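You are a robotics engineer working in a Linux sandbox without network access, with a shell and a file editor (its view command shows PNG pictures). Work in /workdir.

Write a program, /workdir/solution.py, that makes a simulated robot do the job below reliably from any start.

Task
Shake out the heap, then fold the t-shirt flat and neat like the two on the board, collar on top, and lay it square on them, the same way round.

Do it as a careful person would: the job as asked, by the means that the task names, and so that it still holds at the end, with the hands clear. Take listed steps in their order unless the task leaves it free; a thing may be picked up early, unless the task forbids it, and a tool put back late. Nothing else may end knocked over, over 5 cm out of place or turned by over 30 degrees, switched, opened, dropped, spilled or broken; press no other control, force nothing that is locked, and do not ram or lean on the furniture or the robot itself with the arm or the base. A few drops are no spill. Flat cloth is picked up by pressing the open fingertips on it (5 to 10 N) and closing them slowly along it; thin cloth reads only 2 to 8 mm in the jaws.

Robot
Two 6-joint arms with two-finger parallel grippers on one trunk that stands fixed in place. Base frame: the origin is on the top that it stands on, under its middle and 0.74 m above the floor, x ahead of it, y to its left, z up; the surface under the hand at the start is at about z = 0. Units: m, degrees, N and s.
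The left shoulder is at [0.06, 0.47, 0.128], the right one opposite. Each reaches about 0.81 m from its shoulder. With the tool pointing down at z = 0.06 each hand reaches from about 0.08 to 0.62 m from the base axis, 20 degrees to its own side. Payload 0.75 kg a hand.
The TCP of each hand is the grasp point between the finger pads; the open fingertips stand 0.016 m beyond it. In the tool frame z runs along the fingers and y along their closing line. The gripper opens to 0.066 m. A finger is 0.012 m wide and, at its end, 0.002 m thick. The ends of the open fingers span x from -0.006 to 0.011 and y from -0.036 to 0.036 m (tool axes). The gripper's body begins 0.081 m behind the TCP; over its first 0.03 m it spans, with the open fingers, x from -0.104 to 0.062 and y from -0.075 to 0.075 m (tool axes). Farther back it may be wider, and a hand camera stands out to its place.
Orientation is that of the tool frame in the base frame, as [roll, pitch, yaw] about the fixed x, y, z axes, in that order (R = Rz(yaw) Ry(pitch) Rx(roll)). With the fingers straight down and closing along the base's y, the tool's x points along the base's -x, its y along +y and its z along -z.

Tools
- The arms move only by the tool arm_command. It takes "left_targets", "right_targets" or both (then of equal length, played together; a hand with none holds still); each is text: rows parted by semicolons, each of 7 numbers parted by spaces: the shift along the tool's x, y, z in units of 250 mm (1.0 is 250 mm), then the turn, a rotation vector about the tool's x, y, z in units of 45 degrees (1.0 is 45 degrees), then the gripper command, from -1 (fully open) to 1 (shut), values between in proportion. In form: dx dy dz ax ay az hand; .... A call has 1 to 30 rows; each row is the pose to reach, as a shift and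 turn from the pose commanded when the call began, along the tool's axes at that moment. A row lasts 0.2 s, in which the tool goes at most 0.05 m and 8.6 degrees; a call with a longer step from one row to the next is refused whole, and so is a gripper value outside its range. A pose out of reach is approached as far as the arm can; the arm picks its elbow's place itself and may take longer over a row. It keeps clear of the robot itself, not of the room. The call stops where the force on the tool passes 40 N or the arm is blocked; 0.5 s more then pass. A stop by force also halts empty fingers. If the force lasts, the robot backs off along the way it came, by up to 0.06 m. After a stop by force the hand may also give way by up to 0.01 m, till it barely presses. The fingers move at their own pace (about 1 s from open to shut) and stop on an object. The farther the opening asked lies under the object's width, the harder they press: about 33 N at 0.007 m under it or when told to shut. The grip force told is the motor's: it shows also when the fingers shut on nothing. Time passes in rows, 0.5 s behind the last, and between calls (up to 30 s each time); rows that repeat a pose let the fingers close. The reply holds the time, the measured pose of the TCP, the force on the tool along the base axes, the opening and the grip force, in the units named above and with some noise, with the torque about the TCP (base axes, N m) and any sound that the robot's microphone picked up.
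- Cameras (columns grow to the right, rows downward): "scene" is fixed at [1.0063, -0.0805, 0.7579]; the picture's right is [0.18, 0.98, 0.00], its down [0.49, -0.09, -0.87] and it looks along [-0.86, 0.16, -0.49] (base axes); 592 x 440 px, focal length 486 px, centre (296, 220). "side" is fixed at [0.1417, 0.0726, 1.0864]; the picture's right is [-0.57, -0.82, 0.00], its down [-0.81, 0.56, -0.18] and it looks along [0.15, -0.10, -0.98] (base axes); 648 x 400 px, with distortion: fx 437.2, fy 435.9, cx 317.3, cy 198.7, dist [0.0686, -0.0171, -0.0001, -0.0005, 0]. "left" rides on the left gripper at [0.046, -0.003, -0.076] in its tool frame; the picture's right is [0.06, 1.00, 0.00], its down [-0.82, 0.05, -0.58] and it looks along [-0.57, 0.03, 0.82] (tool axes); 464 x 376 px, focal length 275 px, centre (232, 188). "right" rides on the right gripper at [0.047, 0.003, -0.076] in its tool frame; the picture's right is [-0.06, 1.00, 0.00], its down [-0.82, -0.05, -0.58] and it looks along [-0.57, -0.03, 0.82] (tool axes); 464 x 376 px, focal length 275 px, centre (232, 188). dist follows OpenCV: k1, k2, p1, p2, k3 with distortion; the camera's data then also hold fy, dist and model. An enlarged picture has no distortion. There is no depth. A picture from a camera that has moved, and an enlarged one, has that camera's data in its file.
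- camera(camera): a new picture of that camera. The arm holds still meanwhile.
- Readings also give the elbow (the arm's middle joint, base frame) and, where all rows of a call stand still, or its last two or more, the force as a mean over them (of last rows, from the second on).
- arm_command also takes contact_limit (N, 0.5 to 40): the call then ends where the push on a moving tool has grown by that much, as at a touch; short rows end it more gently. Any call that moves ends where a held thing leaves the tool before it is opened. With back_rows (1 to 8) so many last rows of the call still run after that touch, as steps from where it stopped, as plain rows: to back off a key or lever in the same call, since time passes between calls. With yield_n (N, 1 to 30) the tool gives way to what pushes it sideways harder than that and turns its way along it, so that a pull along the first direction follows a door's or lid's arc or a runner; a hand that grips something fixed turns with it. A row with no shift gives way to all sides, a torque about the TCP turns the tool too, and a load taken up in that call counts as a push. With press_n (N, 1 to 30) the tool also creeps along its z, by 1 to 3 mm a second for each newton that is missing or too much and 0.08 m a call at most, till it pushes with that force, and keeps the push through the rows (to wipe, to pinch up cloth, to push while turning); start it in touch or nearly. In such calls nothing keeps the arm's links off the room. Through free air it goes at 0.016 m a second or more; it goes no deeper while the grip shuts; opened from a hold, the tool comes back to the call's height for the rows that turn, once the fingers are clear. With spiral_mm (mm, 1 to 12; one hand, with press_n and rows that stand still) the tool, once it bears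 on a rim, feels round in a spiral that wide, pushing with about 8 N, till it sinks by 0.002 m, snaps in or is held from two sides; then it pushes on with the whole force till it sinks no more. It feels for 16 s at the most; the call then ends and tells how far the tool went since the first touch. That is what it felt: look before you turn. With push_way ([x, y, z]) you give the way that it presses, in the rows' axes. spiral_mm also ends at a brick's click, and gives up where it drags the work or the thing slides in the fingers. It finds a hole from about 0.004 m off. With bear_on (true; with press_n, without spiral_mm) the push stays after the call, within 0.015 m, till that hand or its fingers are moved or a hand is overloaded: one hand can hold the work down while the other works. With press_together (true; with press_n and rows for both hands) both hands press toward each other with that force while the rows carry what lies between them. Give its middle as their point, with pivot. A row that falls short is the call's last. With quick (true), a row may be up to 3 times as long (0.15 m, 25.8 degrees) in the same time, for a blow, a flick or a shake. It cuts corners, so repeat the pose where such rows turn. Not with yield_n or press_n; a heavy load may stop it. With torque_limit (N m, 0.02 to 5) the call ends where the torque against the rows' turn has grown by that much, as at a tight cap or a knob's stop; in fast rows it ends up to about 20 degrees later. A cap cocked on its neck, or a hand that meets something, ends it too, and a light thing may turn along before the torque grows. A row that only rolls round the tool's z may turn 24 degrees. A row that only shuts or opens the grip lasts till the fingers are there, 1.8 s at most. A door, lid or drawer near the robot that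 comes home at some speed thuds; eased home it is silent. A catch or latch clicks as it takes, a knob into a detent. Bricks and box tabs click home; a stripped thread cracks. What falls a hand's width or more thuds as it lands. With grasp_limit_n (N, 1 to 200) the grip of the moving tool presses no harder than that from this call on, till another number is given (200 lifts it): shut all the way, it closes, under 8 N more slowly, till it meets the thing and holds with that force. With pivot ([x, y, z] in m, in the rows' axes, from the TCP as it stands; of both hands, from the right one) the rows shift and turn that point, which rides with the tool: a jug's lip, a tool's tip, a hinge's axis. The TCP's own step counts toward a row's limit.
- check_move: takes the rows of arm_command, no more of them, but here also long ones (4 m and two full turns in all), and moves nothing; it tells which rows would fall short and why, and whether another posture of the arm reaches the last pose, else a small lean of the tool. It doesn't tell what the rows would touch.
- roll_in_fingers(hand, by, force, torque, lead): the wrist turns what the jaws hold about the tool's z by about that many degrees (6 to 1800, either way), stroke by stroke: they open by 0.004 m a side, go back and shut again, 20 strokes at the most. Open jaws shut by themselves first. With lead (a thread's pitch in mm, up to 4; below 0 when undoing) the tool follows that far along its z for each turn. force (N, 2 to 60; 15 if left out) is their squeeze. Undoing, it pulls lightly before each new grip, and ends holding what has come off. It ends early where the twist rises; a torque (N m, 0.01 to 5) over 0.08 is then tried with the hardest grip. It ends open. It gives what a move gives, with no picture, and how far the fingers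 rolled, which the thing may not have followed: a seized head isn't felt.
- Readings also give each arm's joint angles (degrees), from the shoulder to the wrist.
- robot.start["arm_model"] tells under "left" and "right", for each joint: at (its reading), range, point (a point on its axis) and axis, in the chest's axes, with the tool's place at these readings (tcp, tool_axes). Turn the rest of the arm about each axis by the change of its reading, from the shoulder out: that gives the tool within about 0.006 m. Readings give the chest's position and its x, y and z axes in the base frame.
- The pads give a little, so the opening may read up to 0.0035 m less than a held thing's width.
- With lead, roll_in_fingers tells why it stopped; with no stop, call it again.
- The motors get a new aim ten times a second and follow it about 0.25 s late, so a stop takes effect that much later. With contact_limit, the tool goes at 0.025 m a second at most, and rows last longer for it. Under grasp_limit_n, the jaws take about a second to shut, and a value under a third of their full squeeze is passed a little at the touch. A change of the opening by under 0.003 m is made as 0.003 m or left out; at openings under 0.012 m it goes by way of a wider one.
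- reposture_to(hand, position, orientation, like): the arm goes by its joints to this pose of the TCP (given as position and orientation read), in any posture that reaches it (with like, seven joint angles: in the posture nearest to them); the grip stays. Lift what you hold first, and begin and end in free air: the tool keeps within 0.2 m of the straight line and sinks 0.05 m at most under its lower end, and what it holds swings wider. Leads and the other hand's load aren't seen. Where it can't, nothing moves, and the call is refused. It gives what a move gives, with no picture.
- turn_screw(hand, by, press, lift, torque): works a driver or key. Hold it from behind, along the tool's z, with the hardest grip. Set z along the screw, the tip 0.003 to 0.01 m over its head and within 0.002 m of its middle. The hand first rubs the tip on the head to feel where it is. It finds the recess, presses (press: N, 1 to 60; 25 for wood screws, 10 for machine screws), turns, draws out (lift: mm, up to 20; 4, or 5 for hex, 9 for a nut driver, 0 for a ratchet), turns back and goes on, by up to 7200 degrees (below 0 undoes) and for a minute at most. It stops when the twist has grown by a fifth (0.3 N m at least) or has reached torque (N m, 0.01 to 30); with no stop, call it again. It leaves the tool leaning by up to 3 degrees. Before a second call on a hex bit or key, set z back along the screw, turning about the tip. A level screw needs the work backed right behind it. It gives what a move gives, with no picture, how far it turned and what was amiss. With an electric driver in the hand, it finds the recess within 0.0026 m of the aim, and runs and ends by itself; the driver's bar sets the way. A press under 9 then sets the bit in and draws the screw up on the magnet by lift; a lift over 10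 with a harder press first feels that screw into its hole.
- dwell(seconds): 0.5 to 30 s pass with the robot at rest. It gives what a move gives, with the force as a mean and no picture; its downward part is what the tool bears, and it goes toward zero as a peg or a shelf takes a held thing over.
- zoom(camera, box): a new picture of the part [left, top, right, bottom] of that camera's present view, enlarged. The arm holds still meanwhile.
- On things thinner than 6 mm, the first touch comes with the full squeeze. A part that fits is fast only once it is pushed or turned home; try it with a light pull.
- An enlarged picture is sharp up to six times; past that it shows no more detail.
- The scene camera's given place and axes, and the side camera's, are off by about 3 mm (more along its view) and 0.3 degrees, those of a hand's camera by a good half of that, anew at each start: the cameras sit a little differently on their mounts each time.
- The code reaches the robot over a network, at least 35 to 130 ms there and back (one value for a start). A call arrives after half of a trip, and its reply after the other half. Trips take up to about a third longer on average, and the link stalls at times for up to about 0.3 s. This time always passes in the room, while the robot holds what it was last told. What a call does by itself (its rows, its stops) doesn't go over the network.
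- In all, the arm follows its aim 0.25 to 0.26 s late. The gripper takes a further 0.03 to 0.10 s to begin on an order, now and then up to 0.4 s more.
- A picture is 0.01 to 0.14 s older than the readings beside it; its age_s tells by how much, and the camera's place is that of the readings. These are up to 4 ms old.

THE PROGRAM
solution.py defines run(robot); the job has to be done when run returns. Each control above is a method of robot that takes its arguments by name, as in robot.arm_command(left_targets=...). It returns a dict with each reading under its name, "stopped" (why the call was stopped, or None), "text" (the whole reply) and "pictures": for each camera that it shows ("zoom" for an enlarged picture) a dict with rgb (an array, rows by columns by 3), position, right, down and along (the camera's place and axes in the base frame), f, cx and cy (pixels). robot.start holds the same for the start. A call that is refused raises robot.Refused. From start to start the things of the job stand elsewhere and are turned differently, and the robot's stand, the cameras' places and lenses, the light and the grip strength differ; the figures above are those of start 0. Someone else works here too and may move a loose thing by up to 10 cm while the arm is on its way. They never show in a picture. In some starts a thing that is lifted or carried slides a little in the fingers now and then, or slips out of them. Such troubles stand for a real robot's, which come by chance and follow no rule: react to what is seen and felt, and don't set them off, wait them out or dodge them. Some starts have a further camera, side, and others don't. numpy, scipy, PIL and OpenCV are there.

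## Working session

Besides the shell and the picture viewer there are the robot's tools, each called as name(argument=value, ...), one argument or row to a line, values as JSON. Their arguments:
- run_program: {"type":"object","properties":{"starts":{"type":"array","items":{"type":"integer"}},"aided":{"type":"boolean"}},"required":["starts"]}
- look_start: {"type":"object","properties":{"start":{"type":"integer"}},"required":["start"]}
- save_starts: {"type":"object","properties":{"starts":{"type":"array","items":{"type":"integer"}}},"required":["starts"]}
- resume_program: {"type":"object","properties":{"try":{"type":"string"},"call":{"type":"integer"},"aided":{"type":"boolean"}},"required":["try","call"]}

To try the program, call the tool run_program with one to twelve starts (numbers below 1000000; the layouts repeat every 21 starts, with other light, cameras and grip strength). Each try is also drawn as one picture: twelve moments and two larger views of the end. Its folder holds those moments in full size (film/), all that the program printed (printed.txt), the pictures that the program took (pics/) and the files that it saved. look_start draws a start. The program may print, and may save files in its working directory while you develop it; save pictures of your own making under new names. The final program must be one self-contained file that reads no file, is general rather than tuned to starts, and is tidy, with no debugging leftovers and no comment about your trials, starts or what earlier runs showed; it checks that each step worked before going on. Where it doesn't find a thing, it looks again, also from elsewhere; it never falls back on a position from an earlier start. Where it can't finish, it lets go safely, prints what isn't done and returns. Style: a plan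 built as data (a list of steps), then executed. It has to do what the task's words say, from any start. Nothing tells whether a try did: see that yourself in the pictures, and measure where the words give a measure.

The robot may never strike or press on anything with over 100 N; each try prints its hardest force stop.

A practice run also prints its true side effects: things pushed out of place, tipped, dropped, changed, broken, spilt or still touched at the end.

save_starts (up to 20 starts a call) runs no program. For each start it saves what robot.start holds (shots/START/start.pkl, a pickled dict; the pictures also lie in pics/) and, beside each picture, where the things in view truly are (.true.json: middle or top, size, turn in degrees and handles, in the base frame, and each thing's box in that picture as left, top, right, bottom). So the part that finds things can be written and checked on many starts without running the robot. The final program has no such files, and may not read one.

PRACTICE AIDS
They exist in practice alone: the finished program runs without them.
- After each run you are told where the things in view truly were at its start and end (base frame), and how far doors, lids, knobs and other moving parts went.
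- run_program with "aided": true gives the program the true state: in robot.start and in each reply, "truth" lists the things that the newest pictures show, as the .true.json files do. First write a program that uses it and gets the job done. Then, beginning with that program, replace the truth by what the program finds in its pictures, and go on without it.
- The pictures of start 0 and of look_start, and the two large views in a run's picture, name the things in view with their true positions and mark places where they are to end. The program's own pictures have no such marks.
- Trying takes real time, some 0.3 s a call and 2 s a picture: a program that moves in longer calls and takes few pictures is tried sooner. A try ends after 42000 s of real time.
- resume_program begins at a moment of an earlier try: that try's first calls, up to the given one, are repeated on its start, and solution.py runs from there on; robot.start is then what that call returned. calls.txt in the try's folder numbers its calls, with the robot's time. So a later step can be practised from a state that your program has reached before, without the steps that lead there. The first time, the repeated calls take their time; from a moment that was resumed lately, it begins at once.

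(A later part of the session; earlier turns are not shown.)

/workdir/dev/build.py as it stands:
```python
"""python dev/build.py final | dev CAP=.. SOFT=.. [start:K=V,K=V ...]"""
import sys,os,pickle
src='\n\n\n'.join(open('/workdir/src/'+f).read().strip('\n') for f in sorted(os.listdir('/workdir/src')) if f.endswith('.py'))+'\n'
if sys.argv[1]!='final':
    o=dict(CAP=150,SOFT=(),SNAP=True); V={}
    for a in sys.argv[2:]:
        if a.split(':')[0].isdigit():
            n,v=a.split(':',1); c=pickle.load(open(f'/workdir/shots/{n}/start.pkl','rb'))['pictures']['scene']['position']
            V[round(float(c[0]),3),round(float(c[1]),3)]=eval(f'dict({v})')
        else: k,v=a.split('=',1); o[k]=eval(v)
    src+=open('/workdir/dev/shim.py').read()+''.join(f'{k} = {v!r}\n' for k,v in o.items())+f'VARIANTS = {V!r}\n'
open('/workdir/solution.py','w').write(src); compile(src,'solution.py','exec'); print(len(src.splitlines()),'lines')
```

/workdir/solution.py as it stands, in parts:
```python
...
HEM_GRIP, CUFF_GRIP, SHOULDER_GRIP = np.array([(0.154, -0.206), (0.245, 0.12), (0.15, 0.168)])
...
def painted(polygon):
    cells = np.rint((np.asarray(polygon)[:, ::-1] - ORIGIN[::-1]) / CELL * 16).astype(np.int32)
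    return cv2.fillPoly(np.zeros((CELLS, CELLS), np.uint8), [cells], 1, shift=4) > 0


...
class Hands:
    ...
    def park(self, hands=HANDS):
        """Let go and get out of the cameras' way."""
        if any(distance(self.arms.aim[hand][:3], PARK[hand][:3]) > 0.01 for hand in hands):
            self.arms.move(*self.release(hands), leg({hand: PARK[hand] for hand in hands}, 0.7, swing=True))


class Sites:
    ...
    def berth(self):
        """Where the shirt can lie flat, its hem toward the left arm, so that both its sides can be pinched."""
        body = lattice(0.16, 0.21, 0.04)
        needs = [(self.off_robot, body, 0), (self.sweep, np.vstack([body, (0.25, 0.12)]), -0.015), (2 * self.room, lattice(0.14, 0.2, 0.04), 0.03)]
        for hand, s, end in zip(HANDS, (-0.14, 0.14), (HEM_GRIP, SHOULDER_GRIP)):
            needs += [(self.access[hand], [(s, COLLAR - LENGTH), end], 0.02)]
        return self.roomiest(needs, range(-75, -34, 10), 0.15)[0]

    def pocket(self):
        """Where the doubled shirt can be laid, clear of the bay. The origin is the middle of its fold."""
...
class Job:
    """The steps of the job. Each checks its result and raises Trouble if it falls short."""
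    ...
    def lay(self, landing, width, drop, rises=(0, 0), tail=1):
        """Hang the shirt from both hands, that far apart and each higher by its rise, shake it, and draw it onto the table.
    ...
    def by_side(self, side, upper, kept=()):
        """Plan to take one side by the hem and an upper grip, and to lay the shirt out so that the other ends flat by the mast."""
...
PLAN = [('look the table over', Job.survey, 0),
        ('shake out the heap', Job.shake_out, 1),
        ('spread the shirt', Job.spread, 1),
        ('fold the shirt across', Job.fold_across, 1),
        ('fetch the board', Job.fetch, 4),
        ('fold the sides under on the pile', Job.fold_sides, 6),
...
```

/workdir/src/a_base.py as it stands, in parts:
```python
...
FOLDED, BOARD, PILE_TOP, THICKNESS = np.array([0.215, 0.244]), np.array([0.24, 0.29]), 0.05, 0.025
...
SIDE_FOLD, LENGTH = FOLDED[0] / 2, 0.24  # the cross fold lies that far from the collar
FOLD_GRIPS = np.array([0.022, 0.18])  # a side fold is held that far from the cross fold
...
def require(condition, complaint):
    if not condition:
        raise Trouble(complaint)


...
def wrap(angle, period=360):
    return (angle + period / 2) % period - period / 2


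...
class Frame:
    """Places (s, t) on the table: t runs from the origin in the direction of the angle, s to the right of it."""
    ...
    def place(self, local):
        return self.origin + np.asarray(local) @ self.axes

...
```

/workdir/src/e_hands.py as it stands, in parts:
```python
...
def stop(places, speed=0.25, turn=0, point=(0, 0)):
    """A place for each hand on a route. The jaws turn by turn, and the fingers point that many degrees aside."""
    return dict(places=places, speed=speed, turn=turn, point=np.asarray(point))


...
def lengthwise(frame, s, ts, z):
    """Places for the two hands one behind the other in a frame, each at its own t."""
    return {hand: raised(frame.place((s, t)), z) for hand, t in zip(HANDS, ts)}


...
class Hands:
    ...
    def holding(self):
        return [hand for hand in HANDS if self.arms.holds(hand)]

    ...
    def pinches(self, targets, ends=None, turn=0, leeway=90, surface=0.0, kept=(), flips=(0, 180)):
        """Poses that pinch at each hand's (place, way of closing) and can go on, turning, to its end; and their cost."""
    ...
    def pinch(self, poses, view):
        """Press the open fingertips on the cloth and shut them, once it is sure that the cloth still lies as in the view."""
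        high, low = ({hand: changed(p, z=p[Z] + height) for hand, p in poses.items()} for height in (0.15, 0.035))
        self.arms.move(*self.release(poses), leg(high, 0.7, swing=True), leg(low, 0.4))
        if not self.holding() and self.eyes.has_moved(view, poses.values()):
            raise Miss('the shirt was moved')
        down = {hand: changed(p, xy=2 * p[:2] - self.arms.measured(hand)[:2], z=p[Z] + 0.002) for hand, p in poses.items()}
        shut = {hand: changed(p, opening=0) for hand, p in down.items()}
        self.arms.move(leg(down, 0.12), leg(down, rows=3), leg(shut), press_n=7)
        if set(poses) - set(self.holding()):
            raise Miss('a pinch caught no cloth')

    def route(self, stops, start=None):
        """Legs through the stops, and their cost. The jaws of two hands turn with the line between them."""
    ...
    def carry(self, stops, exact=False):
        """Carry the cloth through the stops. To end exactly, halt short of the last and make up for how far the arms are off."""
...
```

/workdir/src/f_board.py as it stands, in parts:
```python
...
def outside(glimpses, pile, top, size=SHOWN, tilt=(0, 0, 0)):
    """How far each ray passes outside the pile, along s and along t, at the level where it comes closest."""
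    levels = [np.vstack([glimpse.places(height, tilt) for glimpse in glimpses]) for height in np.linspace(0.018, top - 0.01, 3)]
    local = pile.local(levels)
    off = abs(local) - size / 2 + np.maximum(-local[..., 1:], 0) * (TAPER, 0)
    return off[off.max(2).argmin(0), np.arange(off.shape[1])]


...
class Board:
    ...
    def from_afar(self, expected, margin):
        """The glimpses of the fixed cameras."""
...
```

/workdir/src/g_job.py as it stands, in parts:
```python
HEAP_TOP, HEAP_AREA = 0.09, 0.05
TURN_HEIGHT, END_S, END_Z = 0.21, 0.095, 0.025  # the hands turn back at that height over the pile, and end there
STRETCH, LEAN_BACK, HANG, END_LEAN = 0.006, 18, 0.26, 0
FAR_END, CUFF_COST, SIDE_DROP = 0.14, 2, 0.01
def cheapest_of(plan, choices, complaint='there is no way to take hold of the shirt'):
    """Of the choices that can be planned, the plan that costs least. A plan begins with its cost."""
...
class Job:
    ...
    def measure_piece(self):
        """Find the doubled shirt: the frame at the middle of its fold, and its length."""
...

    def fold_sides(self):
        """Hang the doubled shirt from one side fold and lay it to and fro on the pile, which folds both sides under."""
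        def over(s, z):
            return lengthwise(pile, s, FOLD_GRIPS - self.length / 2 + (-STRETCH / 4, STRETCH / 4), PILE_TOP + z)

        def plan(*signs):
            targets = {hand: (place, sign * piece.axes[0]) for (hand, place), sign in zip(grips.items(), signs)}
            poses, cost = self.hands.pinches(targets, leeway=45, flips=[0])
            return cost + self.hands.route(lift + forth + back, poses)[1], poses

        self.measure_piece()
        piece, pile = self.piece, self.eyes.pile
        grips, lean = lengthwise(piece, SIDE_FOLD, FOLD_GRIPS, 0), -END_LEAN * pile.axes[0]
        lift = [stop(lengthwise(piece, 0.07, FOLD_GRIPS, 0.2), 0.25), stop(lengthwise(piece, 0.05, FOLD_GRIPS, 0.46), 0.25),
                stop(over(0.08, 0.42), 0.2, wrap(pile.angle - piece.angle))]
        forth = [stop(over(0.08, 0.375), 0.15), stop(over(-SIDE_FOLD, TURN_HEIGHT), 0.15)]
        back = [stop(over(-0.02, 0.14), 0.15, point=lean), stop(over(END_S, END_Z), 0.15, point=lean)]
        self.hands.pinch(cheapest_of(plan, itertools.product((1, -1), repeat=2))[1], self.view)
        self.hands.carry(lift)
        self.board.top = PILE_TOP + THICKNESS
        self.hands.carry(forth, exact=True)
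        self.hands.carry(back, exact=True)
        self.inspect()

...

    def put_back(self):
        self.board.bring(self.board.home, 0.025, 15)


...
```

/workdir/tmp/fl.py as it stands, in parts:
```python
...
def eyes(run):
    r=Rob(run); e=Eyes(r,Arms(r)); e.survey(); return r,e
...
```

View /workdir/tmp/o.png

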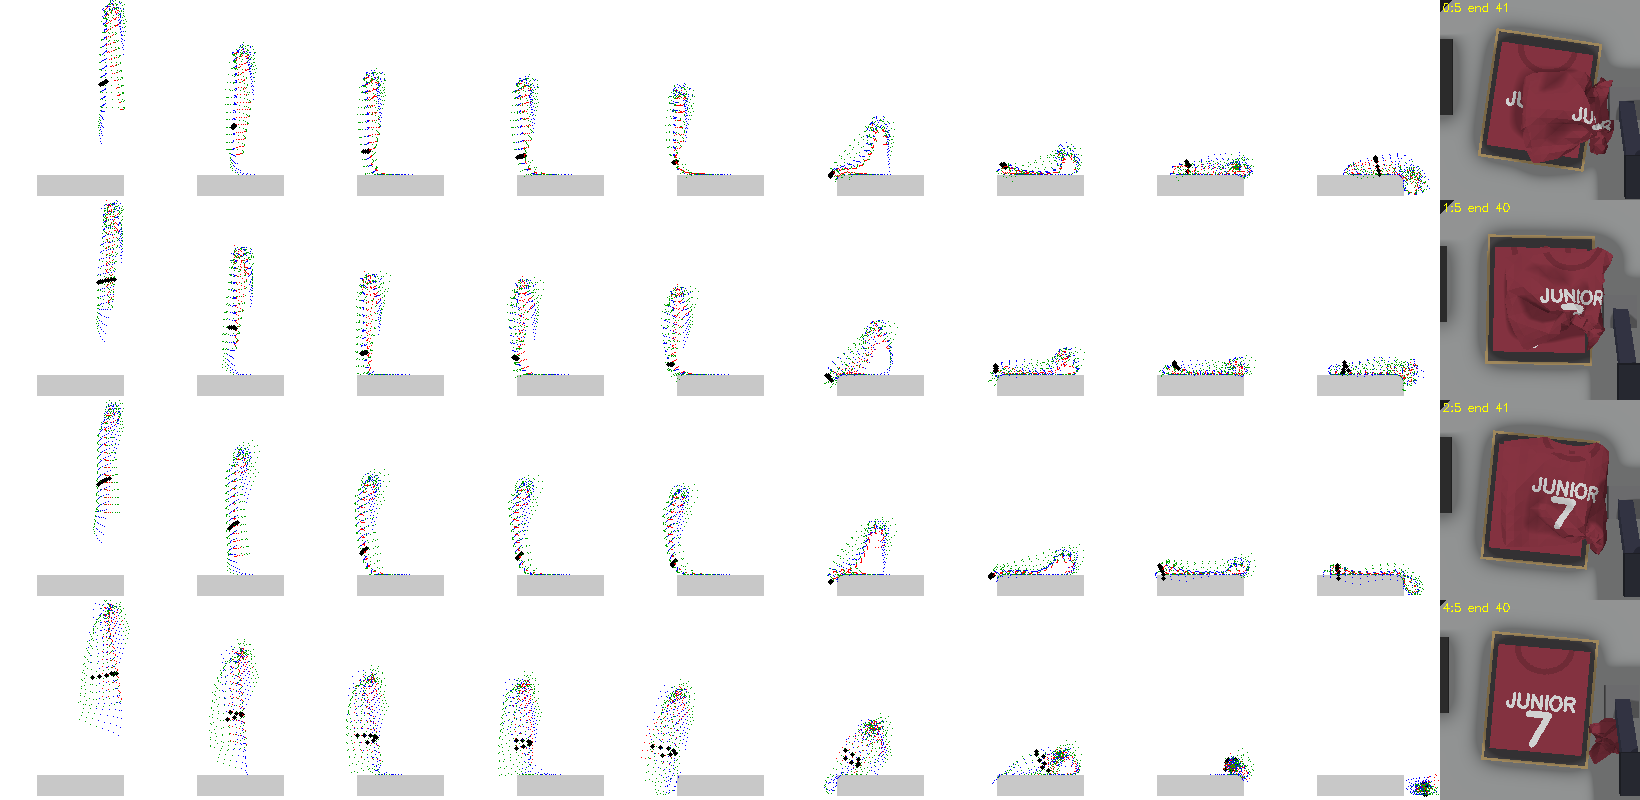

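```bash
cd /workdir; python - <<'E'
p='src/g_job.py'; s=open(p).read()
s=s.replace("back = [stop(over(-0.02, 0.14), 0.15, point=lean), stop(over(END_S, END_Z), 0.15, point=lean)]",
"back = [stop(over(s, z), 0.15, point=lean) for s, z in (*BACK, (END_S, END_Z))]")
s=s.replace("TURN_HEIGHT, END_S, END_Z = 0.21, 0.095, 0.025","BACK = (-0.05, 0.125), (0, 0.06)\nTURN_HEIGHT, END_S, END_Z = 0.2, 0.08, 0.025")
open(p,'w').write(s)
E
cd sim; time python zl.py 0:6 1:5 2:5 4:6 2>&1 | cut -c1-400
```

```text
0:6 ['len 0.239', 'pile err [-17.  12.] -0.0'] False e=[154, 35, 27, -74] n=[0.115, -0.017] fill=0.58 
1:5 ['len 0.240', 'pile err [-3. -0.] -1.1'] False e=[-6, 4, 13, 11] n=[0.001, 0.116] fill=0.82 
2:5 ['len 0.224', 'pile err [7. 2.] -0.4'] False e=[-3, 30, 6, 15] n=[0.005, 0.115] fill=0.85 
4:6 ['len 0.236', 'pile err [-10.   0.] -0.8'] False e=[180, 74, 34, 32] n=[0.12, 0.04] fill=0.59 
real	0m37.532s
user	1m10.633s
sys	0m0.335s
```

View /workdir/tmp/o.png

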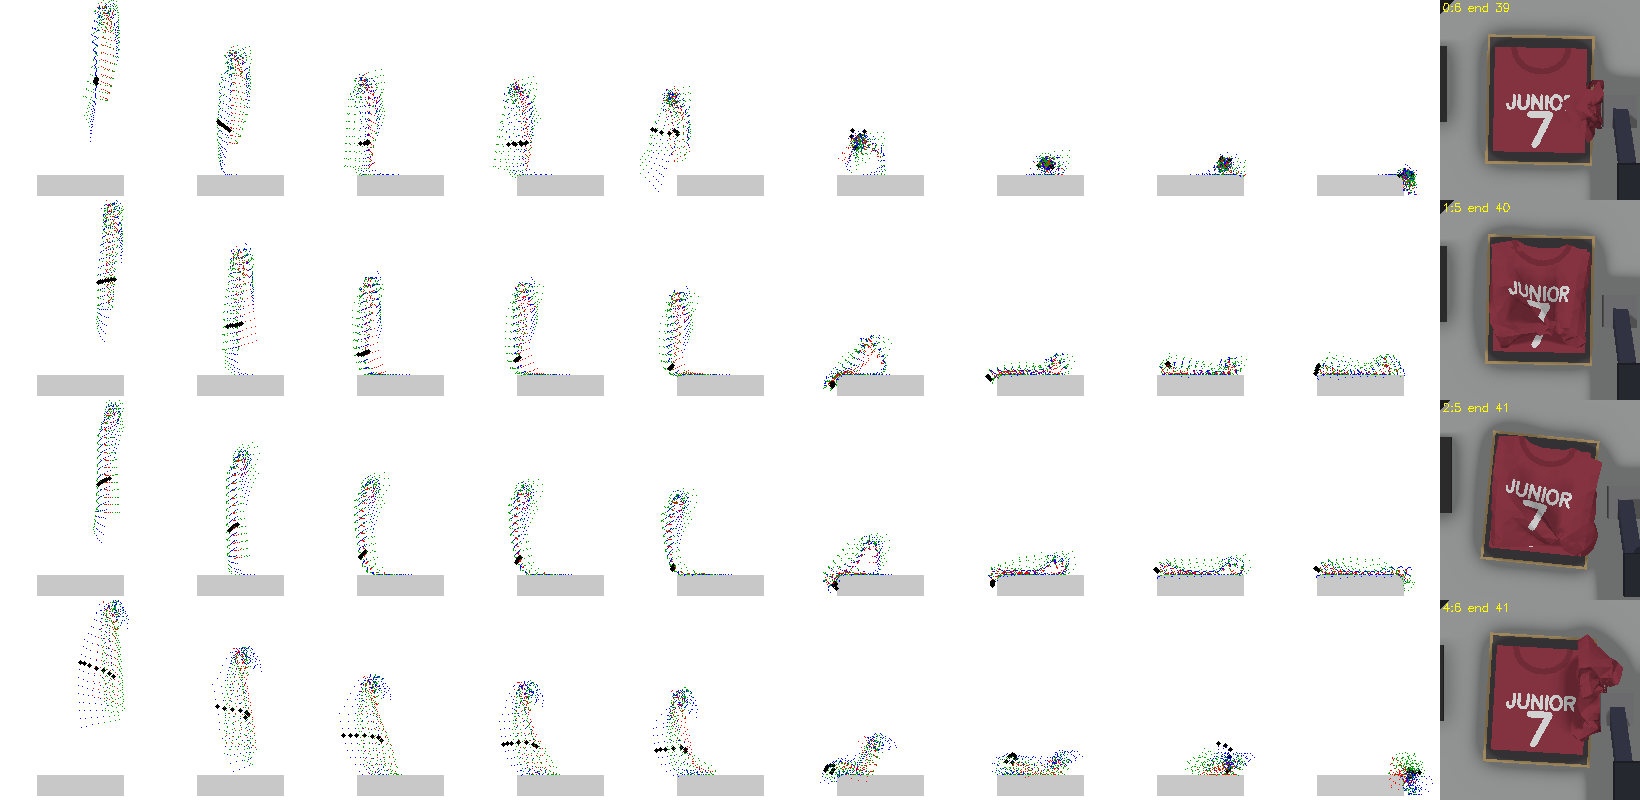

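```bash
cd /workdir; python - <<'E'
p='src/g_job.py'; s=open(p).read()
a=s.index("    def fold_sides(self):"); b=s.index("    def put_back(self):")
s=s[:a]+'''    def lay_on_pile(self, piece, held, surface, view):
        """Hang the doubled shirt from a line that far to the right of its middle, and lay it to and fro on the pile."""
        def over(s, z):
            return lengthwise(pile, s, FOLD_GRIPS - self.length / 2 + (-STRETCH / 4, STRETCH / 4), PILE_TOP + z)

        def plan(*signs):
            targets = {hand: (place, sign * piece.axes[0]) for (hand, place), sign in zip(grips.items(), signs)}
            poses, cost = self.hands.pinches(targets, leeway=45, surface=surface, flips=[0])
            return cost + self.hands.route(lift + forth + back, poses)[1], poses

        pile, grips = self.eyes.pile, lengthwise(piece, held, FOLD_GRIPS, 0)
        lift = [stop(lengthwise(piece, 0.07, FOLD_GRIPS, 0.2), 0.25), stop(lengthwise(piece, 0.05, FOLD_GRIPS, 0.46), 0.25),
                stop(over(0.08, 0.42), 0.2, wrap(pile.angle - piece.angle))]
        forth = [stop(over(0.08, held + 0.267), 0.15), stop(over(-SIDE_FOLD, held + TURN_HEIGHT), 0.15)]
        back = [stop(over(s, z), 0.15) for s, z in (*BACK, (held - GATHER, END_Z))]
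        self.hands.pinch(cheapest_of(plan, itertools.product((1, -1), repeat=2))[1], view)
        self.hands.carry(lift)
        self.board.top = PILE_TOP + THICKNESS
        self.hands.carry(forth, exact=True)
        self.hands.carry(back, exact=True)

    def fold_sides(self):
        """Fold both sides under as the shirt is laid on the pile. If it does not lie neatly, take it up and lay it again."""
        self.measure_piece()
        self.lay_on_pile(self.piece, HELD, 0, self.view)
        for _ in range(RETRIES):
            self.inspect()
            pile = self.eyes.pile
            self.lay_on_pile(Frame(pile.place((0, -self.length / 2)), pile.angle), REHELD, PILE_TOP + 0.006, None)
        self.inspect()

    def inspect(self):
        """See that the shirt lies on the pile with nothing sticking out."""
        glimpses = self.board.from_afar(self.eyes.pile, 0.1)
        require(glimpses, 'the pile is not seen')
        self.jutting = outside(glimpses, self.eyes.pile, self.board.top).max(1)

'''+s[b:]
s=s.replace("TURN_HEIGHT, END_S, END_Z = 0.2, 0.08, 0.025","HELD, REHELD, RETRIES = SIDE_FOLD, 0.08, 0\nTURN_HEIGHT, GATHER, END_Z = 0.093, 0.025, 0.022")
s=s.replace("STRETCH, LEAN_BACK, HANG, END_LEAN = 0.006, 18, 0.26, 0","STRETCH, LEAN_BACK, HANG = 0.006, 18, 0.26")
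open(p,'w').write(s)
p='src/e_hands.py'; s=open(p).read()
s=s.replace("if not self.holding() and self.eyes.has_moved","if view and not self.holding() and self.eyes.has_moved")
open(p,'w').write(s)
E
cd sim; time python zl.py 1:5 2:5 3:5 5:5 RETRIES=1 NOTES=1 2>&1 | cut -c1-500; time python h.py 1 5 heap 0:1 1:1 2:1 3:1 4:1 5:1 ghost=1 HEAP_TOP=0.035 PX=130 OUT="'p'" 2>&1 | cut -c1-420
```

```text
1:5 ['len 0.240', 'pile err [-3. -0.] -1.1', 'TROUBLE a move fell short @fold_sides:251/lay_on_pile:238/pinch:77/move:180/send:208'] False e=[1, -8, 18, 10] n=[0.021, 0.112] fill=0.81 [(42.5, 'SHORT (\'left\', "the arm would meet the robot\'s body") row 2/5 [-0.08  0.1   0.23] [ 0.16 -0.01 -0.99]')]
2:5 ['len 0.224', 'pile err [7. 2.] -0.4'] False e=[-45, -23, 13, 22] n=[-0.032, 0.119] fill=0.79 [(37.4, 'JOINT JUMP right [ 89.  45.  29.  -0. 100.  80.] [85. 12. 79. -0. 84. 66.]')]
3:5 ['len 0.225', 'pile err [ 4. -8.] -1.1', '!the shirt is not doubled square'] False e=[222, 85, 83, -46] n=[0.154, 0.025] fill=0.53 []
5:5 ['len 0.234', 'pile err [-10.   4.] -0.9'] False e=[26, -12, 66, -22] n=[0.01, 0.032] fill=0.51 []
0:1 t=17 awake=13 calls=16 wall=10 ['TROUBLE a pinch caught no cloth @shake_out:71/regrip:84/pinch:84'] []
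1:1 t=51 awake=46 calls=32 wall=15 ['TROUBLE there is no way to take hold of the shirt @spread:110/regrip:83/co2:30/cheapest_of:15/soft:22/require:51'] [(27.0, 'JOINT JUMP right [ 66.  14.  80.   6.  73. -21.] [ 66.  45.  33.   7.  86. -23.]')]
2:1 t=86 awake=82 calls=51 wall=25 ['TROUBLE the shirt does not open @spread:117'] []
3:1 t=89 awake=84 calls=50 wall=21 ['TROUBLE the shirt does not open @spread:117'] [(26.4, 'JOINT JUMP right [ 61.  14.  79.   7.  73. -24.] [ 62.  46.  30.   8.  88. -26.]')]
4:1 t=17 awake=13 calls=16 wall=6 ['TROUBLE a pinch caught no cloth @shake_out:71/regrip:84/pinch:84'] []
5:1 t=38 awake=34 calls=26 wall=18 ['TROUBLE there is no way to take hold of the shirt @spread:110/regrip:83/co2:30/cheapest_of:15/soft:22/require:51'] []
real	1m9.001s
user	1m58.122s
sys	0m0.406s

real	0m53.950s
user	1m34.149s
sys	0m0.468s
```

```bash
cd /workdir; grep -h -B3 "fell short" runs/012_start{20,18,5,2}/log.txt | grep -E "TEXT|l p=" | cut -c1-330 | head -8
cat > dev/e8.py <<'E'


def dry(self):
    class Sh(Frame):
        face_up = True; lacking = 0
        def grip(s, side, g, i): return s.place(g * (side, 1))
    G = globals(); A = self.arms; A.holds = lambda h: A.aim[h][6] == 0; self.eyes.has_moved = lambda *a: False
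    G['borders'] = lambda v, f, axis, l: np.array([[-.168] * len(l), [.168] * len(l)] if axis == 0 else [[-.22] * len(l), [.215] * len(l)])
    self.shirt = Sh(self.berth.origin, self.berth.angle); self.ready = self.by_middle; self.length = .24; self.measure_piece = lambda: 0; self.piece = self.pocket
    self.view = type('V', (), {'cloth': painted(self.pocket.place([(-.168, 0), (.168, 0), (.168, .08), (.212, .055), (.265, .155), (.05, .24), (-.265, .155)]))})
    self.hands.park()
def side(self):
    c, poses, _, how = self.by_side(1, [SHOULDER_GRIP, CUFF_GRIP][CUFF]); self.hands.pinch(poses, None); self.lay(*how); self.hands.park()
Job.dry, Job.side = dry, side
PLAN[:] = [PLAN[0], ('dry', dry, 1), ('side', side, 3), ('across', Job.fold_across, 4), ('fetch', Job.fetch, 4), ('Z', Job.fold_sides, 6), ('back', Job.put_back, 6)]
SETBACKS, RETRIES = 4, 1
CUFF = 0
E
python dev/build.py dev CAP=25 SNAP=False 1:CUFF=1 3:CUFF=1 5:CUFF=1 7:CUFF=1 9:CUFF=1 11:CUFF=1 13:CUFF=1 15:CUFF=1 17:CUFF=1 19:CUFF=1 && cat dev/e8.py >> solution.py
```

```text
     l p=[-0.0858, 0.1295, 0.182] o=[-176.2, 1.9, 104.1] F=[2.4, 4.3, -1.8] op=0.0659 gf=0.1 q=[112, 0, 0, 99, 2, 77, 36]
     TEXT left hand out of reach, approached as far as the arm can: row 7 (row 7: the arm would meet the robot's body; short by 0.075 m and 8.0 degrees) | left joints allow a turn about the tool's z of: [0.0, -130.0]
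     l p=[-0.0696, 0.1336, 0.1811] o=[176.7, 1.7, 102.8] F=[2.7, 5.3, -2.4] op=0.0359 gf=0.0 q=[113, 1, 0, 98, -4, 82, 36]
     TEXT left hand out of reach, approached as far as the arm can: row 7 (row 7: the arm would meet the robot's body; short by 0.048 m and 9.0 degrees) | left joints allow a turn about the tool's z of: [0.0, -130.0]
     l p=[-0.0962, 0.1221, 0.1874] o=[174.9, 5.5, 98.8] F=[2.0, 5.2, -1.6] op=0.0659 gf=0.0 q=[118, 4, 0, 94, -7, 82, 38]
     TEXT left hand out of reach, approached as far as the arm can: row 7 (row 7: the arm would meet the robot's body; short by 0.068 m and 8.0 degrees) | left joints allow a turn about the tool's z of: [210.0, 0.0]
     l p=[-0.0963, 0.1218, 0.1875] o=[174.9, 5.4, 98.8] F=[2.2, 4.2, -2.3] op=0.0659 gf=0.0 q=[118, 4, 0, 94, -7, 82, 38]
     TEXT left hand out of reach, approached as far as the arm can: row 1 (row 1: the arm would meet the robot's body; short by 0.057 m and 8.0 degrees) | left joints allow a turn about the tool's z of: [210.0, 0.0]
1402 lines
```

run_program(
  starts=[0,1,2,3,4,5,7,10,12,13,18,19],
)

```text
start 0: the program ran to its end; ended at 119 s after 64 calls; force stops 1, the hardest at 40 N; side effects: shirt pile was pushed out of place; shirt board was pushed out of place; picture: runs/013_start0/film.png
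truly, at the start (base frame, m): junior t-shirt middle [-0.008, -0.164, 0.035], its own corners (two of the hem, then the upper outer ends) [[-0.068, -0.217, 0.002], [-0.027, -0.151, 0.001], [0.073, -0.221, 0.001], [-0.102, -0.155, 0.003]], the middle of its top edge [0.094, -0.136, 0.002], 17% lying open; shirt tub middle [0.428, -0.277, 0.045], turned 36.0 degrees
truly, at the end (base frame, m): junior t-shirt middle [-0.008, -0.164, 0.035], its own corners (two of the hem, then the upper outer ends) [[-0.068, -0.217, 0.002], [-0.027, -0.151, 0.001], [0.073, -0.221, 0.001], [-0.102, -0.155, 0.003]], the middle of its top edge [0.094, -0.136, 0.002], 17% lying open; folded junior t-shirt middle [-0.148, 0.168, 0.04], turned -59.0 degrees; shirt board middle [-0.021, 0.181, 0.005], turned -87.0 degrees; folded junior t-shirt middle [-0.152, 0.169, 0.019], turned -60.0 degrees
variant {}
t=87 n=47 Could not Z: a move fell short.
t=96 n=51 Could not back: a move fell short.
t=100 n=53 Could not back: a move was stopped: stopped in row 5 (left hand): the force on the tool passed its limit at 40 N (the readings are from after the stop) (hand on the other arm); the commanded pose is now the measured one.
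t=109 n=57 Could not back: a move fell short.
t=117 n=61 Could not back: a move fell short.
Not done: back.
t=118 calls=64 wall=6 min

start 1: the program ran to its end; ended at 124 s after 69 calls; force stops 2, the hardest at 48 N; side effects: shirt board was pushed out of place; picture: runs/013_start1/film.png
truly, at the start (base frame, m): junior t-shirt middle [0.027, -0.199, 0.035], its own corners (two of the hem, then the upper outer ends) [[-0.033, -0.253, 0.002], [0.008, -0.186, 0.001], [0.109, -0.256, 0.001], [-0.067, -0.19, 0.003]], the middle of its top edge [0.13, -0.172, 0.002], 17% lying open; shirt tub middle [0.446, -0.274, 0.045], turned 38.0 degrees
truly, at the end (base frame, m): junior t-shirt middle [0.027, -0.199, 0.035], its own corners (two of the hem, then the upper outer ends) [[-0.033, -0.253, 0.002], [0.008, -0.186, 0.001], [0.109, -0.256, 0.001], [-0.067, -0.19, 0.003]], the middle of its top edge [0.13, -0.172, 0.002], 17% lying open; folded junior t-shirt middle [0.032, 0.166, 0.04], turned -89.0 degrees; folded junior t-shirt middle [0.029, 0.169, 0.019], turned -90.0 degrees; shirt board middle [0.03, 0.168, 0.005], turned -89.0 degrees
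variant {'CUFF': 1}
t=98 n=54 Could not Z: a move fell short.
t=106 n=58 Could not back: a move fell short.
t=110 n=60 Could not back: a move was stopped: stopped in row 4 (left hand): the force on the tool passed its limit at 48 N (the readings are from after the stop) (hand on the other arm); the commanded pose is now the measured one.
t=114 n=62 Could not back: a move was stopped: stopped in row 5 (left hand): the force on the tool passed its limit at 42 N (the readings are from after the stop) (hand on the other arm); the commanded pose is now the measured one.
t=123 n=66 Could not back: a move fell short.
Not done: back.
t=124 calls=69 wall=6 min

start 2: the program ran to its end; ended at 212 s after 149 calls; force stops 0; side effects: shirt board was pushed out of place; picture: runs/013_start2/film.png
truly, at the start (base frame, m): junior t-shirt middle [0.027, -0.199, 0.035], its own corners (two of the hem, then the upper outer ends) [[-0.033, -0.253, 0.002], [0.008, -0.186, 0.001], [0.109, -0.256, 0.001], [-0.067, -0.19, 0.003]], the middle of its top edge [0.13, -0.172, 0.002], 17% lying open; shirt tub middle [0.463, -0.283, 0.045], turned 43.0 degrees
truly, at the end (base frame, m): junior t-shirt middle [0.027, -0.199, 0.035], its own corners (two of the hem, then the upper outer ends) [[-0.033, -0.253, 0.002], [0.008, -0.186, 0.001], [0.109, -0.256, 0.001], [-0.067, -0.19, 0.003]], the middle of its top edge [0.13, -0.172, 0.002], 17% lying open; shirt tub middle [0.463, -0.283, 0.045], turned 43.0 degrees
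variant {}
Done.
t=212 calls=149 wall=11 min

start 3: the program ran to its end; ended at 124 s after 65 calls; force stops 0; side effects: shirt board was pushed out of place; shirt loose is still touched; picture: runs/013_start3/film.png
truly, at the start (base frame, m): junior t-shirt middle [0.027, -0.199, 0.035], its own corners (two of the hem, then the upper outer ends) [[-0.033, -0.253, 0.002], [0.008, -0.186, 0.001], [0.109, -0.256, 0.001], [-0.067, -0.19, 0.003]], the middle of its top edge [0.13, -0.172, 0.002], 17% lying open; shirt tub middle [0.436, -0.32, 0.045], turned 59.0 degrees
truly, at the end (base frame, m): junior t-shirt middle [0.071, 0.182, 0.065], its own corners (two of the hem, then the upper outer ends) [[0.048, 0.055, 0.07], [0.065, 0.069, 0.044], [0.064, 0.106, 0.058], [-0.028, 0.261, 0.051]], the middle of its top edge [0.121, 0.205, 0.051], 23% lying open; folded junior t-shirt middle [0.007, 0.177, 0.04], turned -91.0 degrees; folded junior t-shirt middle [0.005, 0.177, 0.019], turned -91.0 degrees; shirt board middle [0.006, 0.175, 0.005], turned -90.0 degrees; shirt tub middle [0.436, -0.32, 0.045], turned 59.0 degrees
variant {'CUFF': 1}
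TIME UP
t=124 calls=65 wall=26 min

start 4: the program ran to its end; ended at 109 s after 81 calls; force stops 0; side effects: shirt board was pushed out of place; picture: runs/013_start4/film.png
truly, at the start (base frame, m): junior t-shirt middle [-0.041, -0.155, 0.035], its own corners (two of the hem, then the upper outer ends) [[0.019, -0.101, 0.002], [-0.022, -0.167, 0.001], [-0.123, -0.097, 0.001], [0.053, -0.164, 0.003]], the middle of its top edge [-0.144, -0.182, 0.002], 17% lying open; shirt tub middle [0.355, -0.306, 0.045], turned 42.0 degrees
truly, at the end (base frame, m): junior t-shirt middle [-0.041, -0.155, 0.035], its own corners (two of the hem, then the upper outer ends) [[0.019, -0.101, 0.002], [-0.022, -0.167, 0.001], [-0.123, -0.097, 0.001], [0.053, -0.164, 0.003]], the middle of its top edge [-0.144, -0.182, 0.002], 17% lying open; shirt tub middle [0.355, -0.306, 0.045], turned 42.0 degrees
variant {}
t=78 n=46 Could not fetch: a move fell short.
t=85 n=54 Could not fetch: a move fell short.
t=92 n=62 Could not fetch: a move fell short.
t=100 n=70 Could not fetch: a move fell short.
t=107 n=78 Could not fetch: a move fell short.
Not done: fetch, Z, back.
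t=109 calls=81 wall=6 min

start 5: the program ran to its end; ended at 155 s after 83 calls; force stops 0; side effects: shirt board was pushed out of place; picture: runs/013_start5/film.png
truly, at the start (base frame, m): junior t-shirt middle [-0.041, -0.155, 0.035], its own corners (two of the hem, then the upper outer ends) [[0.019, -0.101, 0.002], [-0.022, -0.167, 0.001], [-0.123, -0.097, 0.001], [0.053, -0.164, 0.003]], the middle of its top edge [-0.144, -0.182, 0.002], 17% lying open; shirt tub middle [0.37, -0.245, 0.045], turned 48.0 degrees
truly, at the end (base frame, m): junior t-shirt middle [-0.041, -0.155, 0.035], its own corners (two of the hem, then the upper outer ends) [[0.019, -0.101, 0.002], [-0.022, -0.167, 0.001], [-0.123, -0.097, 0.001], [0.053, -0.164, 0.003]], the middle of its top edge [-0.144, -0.182, 0.002], 17% lying open; shirt tub middle [0.37, -0.245, 0.045], turned 48.0 degrees
variant {'CUFF': 1}
Done.
t=154 calls=83 wall=8 min

start 7: the program ran to its end; ended at 130 s after 74 calls; force stops 0; side effects: shirt board was pushed out of place; shirt pile was pushed out of place; picture: runs/013_start7/film.png
truly, at the start (base frame, m): junior t-shirt middle [-0.041, -0.155, 0.035], its own corners (two of the hem, then the upper outer ends) [[0.019, -0.101, 0.002], [-0.022, -0.167, 0.001], [-0.123, -0.097, 0.001], [0.053, -0.164, 0.003]], the middle of its top edge [-0.144, -0.182, 0.002], 17% lying open; shirt tub middle [0.371, -0.277, 0.045], turned 50.0 degrees
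truly, at the end (base frame, m): junior t-shirt middle [-0.041, -0.155, 0.035], its own corners (two of the hem, then the upper outer ends) [[0.019, -0.101, 0.002], [-0.022, -0.167, 0.001], [-0.123, -0.097, 0.001], [0.053, -0.164, 0.003]], the middle of its top edge [-0.144, -0.182, 0.002], 17% lying open; shirt board middle [-0.144, 0.168, 0.005], turned -73.0 degrees; folded junior t-shirt middle [-0.175, 0.123, 0.04], turned -54.0 degrees; folded junior t-shirt middle [-0.178, 0.126, 0.019], turned -56.0 degrees
variant {'CUFF': 1}
t=94 n=55 Could not Z: a move fell short.
t=102 n=59 Could not back: a move fell short.
t=111 n=63 Could not back: a move fell short.
t=120 n=67 Could not back: a move fell short.
t=129 n=71 Could not back: a move fell short.
Not done: back.
t=130 calls=74 wall=7 min

start 10: the program ran to its end; ended at 148 s after 85 calls; force stops 0; side effects: none; picture: runs/013_start10/film.png
truly, at the start (base frame, m): junior t-shirt middle [-0.041, -0.155, 0.035], its own corners (two of the hem, then the upper outer ends) [[0.019, -0.101, 0.002], [-0.022, -0.167, 0.001], [-0.123, -0.097, 0.001], [0.053, -0.164, 0.003]], the middle of its top edge [-0.144, -0.182, 0.002], 17% lying open; shirt tub middle [0.382, -0.238, 0.045], turned 52.0 degrees
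truly, at the end (base frame, m): junior t-shirt middle [-0.041, -0.155, 0.035], its own corners (two of the hem, then the upper outer ends) [[0.019, -0.101, 0.002], [-0.022, -0.167, 0.001], [-0.123, -0.097, 0.001], [0.053, -0.164, 0.003]], the middle of its top edge [-0.144, -0.182, 0.002], 17% lying open; shirt tub middle [0.382, -0.238, 0.045], turned 52.0 degrees
variant {}
Done.
t=147 calls=85 wall=8 min

start 12: the program ran to its end; ended at 188 s after 112 calls; force stops 0; side effects: shirt board was pushed out of place; shirt pile was pushed out of place; picture: runs/013_start12/film.png
truly, at the start (base frame, m): junior t-shirt middle [-0.041, -0.155, 0.035], its own corners (two of the hem, then the upper outer ends) [[0.019, -0.101, 0.002], [-0.022, -0.167, 0.001], [-0.123, -0.097, 0.001], [0.053, -0.164, 0.003]], the middle of its top edge [-0.144, -0.182, 0.002], 17% lying open; shirt tub middle [0.362, -0.221, 0.045], turned 53.0 degrees
truly, at the end (base frame, m): junior t-shirt middle [-0.041, -0.155, 0.035], its own corners (two of the hem, then the upper outer ends) [[0.019, -0.101, 0.002], [-0.022, -0.167, 0.001], [-0.123, -0.097, 0.001], [0.053, -0.164, 0.003]], the middle of its top edge [-0.144, -0.182, 0.002], 17% lying open; shirt tub middle [0.362, -0.221, 0.045], turned 53.0 degrees
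variant {}
Done.
t=188 calls=112 wall=10 min

start 13: the program ran to its end; ended at 171 s after 102 calls; force stops 0; side effects: none; picture: runs/013_start13/film.png
truly, at the start (base frame, m): junior t-shirt middle [0.027, -0.199, 0.035], its own corners (two of the hem, then the upper outer ends) [[-0.033, -0.253, 0.002], [0.008, -0.186, 0.001], [0.109, -0.256, 0.001], [-0.067, -0.19, 0.003]], the middle of its top edge [0.13, -0.172, 0.002], 17% lying open; shirt tub middle [0.421, -0.289, 0.045], turned 22.0 degrees
truly, at the end (base frame, m): junior t-shirt middle [0.032, -0.196, 0.031], its own corners (two of the hem, then the upper outer ends) [[-0.033, -0.252, 0.002], [0.011, -0.186, 0.001], [0.109, -0.258, 0.001], [-0.065, -0.187, 0.003]], the middle of its top edge [0.137, -0.181, 0.002], 18% lying open; shirt tub middle [0.421, -0.289, 0.045], turned 22.0 degrees
variant {'CUFF': 1}
Done.
t=170 calls=102 wall=11 min

start 18: the program ran to its end; ended at 132 s after 68 calls; force stops 0; side effects: shirt board was pushed out of place; shirt pile was pushed out of place; picture: runs/013_start18/film.png
truly, at the start (base frame, m): junior t-shirt middle [-0.041, -0.155, 0.035], its own corners (two of the hem, then the upper outer ends) [[0.019, -0.101, 0.002], [-0.022, -0.167, 0.001], [-0.123, -0.097, 0.001], [0.053, -0.164, 0.003]], the middle of its top edge [-0.144, -0.182, 0.002], 17% lying open; shirt tub middle [0.341, -0.228, 0.045], turned 42.0 degrees
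truly, at the end (base frame, m): junior t-shirt middle [-0.041, -0.155, 0.035], its own corners (two of the hem, then the upper outer ends) [[0.019, -0.101, 0.002], [-0.022, -0.167, 0.001], [-0.123, -0.097, 0.001], [0.053, -0.164, 0.003]], the middle of its top edge [-0.144, -0.182, 0.002], 17% lying open; shirt board middle [-0.146, 0.145, 0.005], turned -68.0 degrees; folded junior t-shirt middle [-0.202, 0.068, 0.04], turned -32.0 degrees; folded junior t-shirt middle [-0.206, 0.069, 0.019], turned -33.0 degrees; shirt tub middle [0.341, -0.228, 0.045], turned 42.0 degrees
variant {}
t=96 n=49 Could not Z: a move fell short.
t=105 n=53 Could not back: a move fell short.
t=113 n=57 Could not back: a move fell short.
t=122 n=61 Could not back: a move fell short.
t=131 n=65 Could not back: a move fell short.
Not done: back.
t=132 calls=68 wall=7 min

start 19: the program ran to its end; ended at 186 s after 120 calls; force stops 1, the hardest at 44 N; side effects: none; picture: runs/013_start19/film.png
truly, at the start (base frame, m): junior t-shirt middle [-0.041, -0.155, 0.035], its own corners (two of the hem, then the upper outer ends) [[0.019, -0.101, 0.002], [-0.022, -0.167, 0.001], [-0.123, -0.097, 0.001], [0.053, -0.164, 0.003]], the middle of its top edge [-0.144, -0.182, 0.002], 17% lying open; shirt tub middle [0.34, -0.235, 0.045], turned 37.0 degrees
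truly, at the end (base frame, m): junior t-shirt middle [-0.041, -0.155, 0.035], its own corners (two of the hem, then the upper outer ends) [[0.019, -0.101, 0.002], [-0.022, -0.167, 0.001], [-0.123, -0.097, 0.001], [0.053, -0.164, 0.003]], the middle of its top edge [-0.144, -0.182, 0.002], 17% lying open; shirt tub middle [0.34, -0.235, 0.045], turned 37.0 degrees
variant {'CUFF': 1}
t=6 n=5 Could not side: a move was stopped: stopped in row 5 (left hand): the force on the tool passed its limit at 44 N (the readings are from after the stop); the commanded pose is now the measured one.
Done.
t=185 calls=120 wall=11 min
```

```bash
cd /workdir; for n in 0 1 7 18 4 19; do echo "-- $n"; grep -m1 -B12 "TROUBLE" runs/013_start$n/log.txt | grep -E "TEXT|^     [lr] p=|TROUBLE|^\[" | tail -5 | cut -c1-260; grep -B200 -m1 TROUBLE runs/013_start$n/log.txt | grep -E "PILE|STROKE" | tail -2; done
```

```text
-- 0
[47 t=86.8 w=256 cpu=0.01] arm_command inspect/from_afar/park left_targets=12 right_targets=12 quick=True
     l p=[-0.0924, 0.1048, 0.1713] o=[177.6, 3.1, 27.3] F=[-0.7, 0.5, -2.9] op=0.036 gf=0.0 q=[113, 5, 0, 95, 0, 76, -40]
     r p=[0.0699, 0.0996, 0.1682] o=[176.2, 0.6, -167.0] F=[0.8, -3.9, -0.2] op=0.036 gf=0.2 q=[89, 54, 0, 14, 0, 108, 76]
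     TEXT right hand out of reach, approached as far as the arm can: row 3 (row 3: the arm is stretched; short by 0.007 m and 0.0 degrees) | left joints allow a turn about the tool's z of: [130.0, -40.0] | right joints allow a turn about the tool's z of: [90.0
  TROUBLE a move fell short fold_sides:1258/w:1348/inspect:1265/from_afar:943/park:754/move:336/w:1348/send:364
  STROKE (-0.07,0.00) 30x2 -> [0.015, 0.182] -4.0
  PILE n=38 [0.009, 0.184] -2.5
-- 1
[54 t=97.7 w=289 cpu=0.01] arm_command inspect/from_afar/park left_targets=12 right_targets=12 quick=True
     l p=[-0.0644, 0.1014, 0.1713] o=[169.6, 9.8, 28.2] F=[0.6, 0.8, -2.3] op=0.036 gf=0.0 q=[109, -2, 0, 105, -1, 63, -41]
     r p=[0.0884, 0.087, 0.1705] o=[179.0, 0.3, -165.1] F=[0.6, -9.0, -3.0] op=0.036 gf=0.2 q=[87, 52, 0, 19, 0, 109, 72]
     TEXT right hand out of reach, approached as far as the arm can: row 3 (row 3: the arm is stretched; short by 0.005 m and 0.0 degrees) | left joints allow a turn about the tool's z of: [130.0, -210.0] | right joints allow a turn about the tool's z of: [100
  TROUBLE a move fell short fold_sides:1258/w:1348/inspect:1265/from_afar:943/park:754/move:336/w:1348/send:364
  STROKE (-0.07,0.00) 315x5 -> [0.017, 0.177] -2.7
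  PILE n=45 [0.028, 0.172] -0.4
-- 7
[55 t=93.6 w=287 cpu=0.01] arm_command inspect/from_afar/park left_targets=12 right_targets=12 quick=True
     l p=[-0.0984, 0.0953, 0.1695] o=[-178.3, -2.5, 41.8] F=[-0.3, 0.3, -2.8] op=0.036 gf=0.0 q=[113, 12, 0, 86, 0, 85, -26]
     r p=[0.0621, 0.0904, 0.1673] o=[178.9, -0.5, 176.5] F=[-0.3, -3.4, 0.4] op=0.036 gf=0.1 q=[90, 54, 0, 14, 0, 111, 93]
     TEXT right hand out of reach, approached as far as the arm can: row 3 (row 3: the arm is stretched; short by 0.009 m and 0.0 degrees) | left joints allow a turn about the tool's z of: [150.0, -30.0] | right joints allow a turn about the tool's z of: [80.0
  TROUBLE a move fell short fold_sides:1258/w:1348/inspect:1265/from_afar:943/park:754/move:336/w:1348/send:364
  STROKE (-0.07,0.08) 315x2 -> [0.016, 0.178] -5.9
  PILE n=46 [0.006, 0.176] -3.6
-- 18
[49 t=95.8 w=294 cpu=0.01] arm_command inspect/from_afar/park left_targets=11 right_targets=11 quick=True
     l p=[-0.0912, 0.1041, 0.17] o=[178.7, 1.0, 41.9] F=[-0.5, -0.4, -3.6] op=0.0359 gf=0.1 q=[113, 7, 0, 93, -1, 79, -25]
     r p=[0.0772, 0.0997, 0.1687] o=[177.2, 3.2, -135.9] F=[0.2, -6.7, -1.1] op=0.0359 gf=0.1 q=[88, 52, 0, 17, 0, 106, 44]
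     TEXT right hand out of reach, approached as far as the arm can: row 3 (row 3: the arm is stretched; short by 0.004 m and 0.0 degrees) | left joints allow a turn about the tool's z of: [150.0, -30.0] | right joints allow a turn about the tool's z of: [130.
  TROUBLE a move fell short fold_sides:1258/w:1348/inspect:1265/from_afar:943/park:754/move:336/w:1348/send:364
  STROKE (-0.07,0.08) 345x6 -> [0.016, 0.185] -5.7
  PILE n=40 [0.011, 0.185] -1.9
-- 4
[45 t=75.7 w=241 cpu=0.06] camera locate/from_afar/sight camera=scene
[46 t=78.2 w=246 cpu=0.32] arm_command fetch/bring/stroke left_targets=9 quick=True
     l p=[-0.0145, 0.1269, 0.1926] o=[-180.0, -1.6, 57.4] F=[1.2, 5.6, -1.9] op=0.036 gf=0.0 q=[102, 0, 0, 97, 0, 85, -20]
     TEXT left hand out of reach, approached as far as the arm can: row 7 (row 7: the arm would meet the robot's body; short by 0.032 m and 7.0 degrees) | left joints allow a turn about the tool's z of: [150.0, -190.0]
  TROUBLE a move fell short fetch:1230/bring:1005/stroke:983/move:336/w:1348/send:364
  PILE n=45 [0.025, 0.187] 5.0
  STROKE (0.07,-0.08) 150x3 -> [-0.006, 0.199] -2.1
-- 19
[5 t=5.8 w=42 cpu=0.00] arm_command _run_code/side/pinch left_targets=6 right_targets=6 press_n=7 STOP=stopped in row 5 (left hand): the force on the tool passed its limit at 44 N (the readings are from after the stop); the commanded pose is now the measured o
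     l p=[-0.0322, 0.2217, 0.0215] o=[179.2, 0.4, 124.3] F=[0.4, 0.1, -1.3] op=0.0347 gf=0.1 q=[111, -2, 0, 136, -1, 46, 56]
     r p=[0.0807, -0.0971, 0.0144] o=[-179.3, 17.9, -54.0] F=[-1.2, 0.1, 0.0] op=0.036 gf=0.0 q=[80, 10, 0, 124, 22, 35, -62]
     TEXT left joints allow a turn about the tool's z of: [230.0, -120.0] | right joints allow a turn about the tool's z of: [230.0, -110.0] | stops so far: 1, the hardest at 44 N | stopped in row 5 (left hand): the force on the tool passed its limit at 44 N (
  TROUBLE a move was stopped: stopped in row 5 (left hand): the force on the tool passed its limit at 44 N (the readings are from after the stop); the commanded pose is now the measured one side:1415/pinch:689/move:336/w:1348/send:364
```

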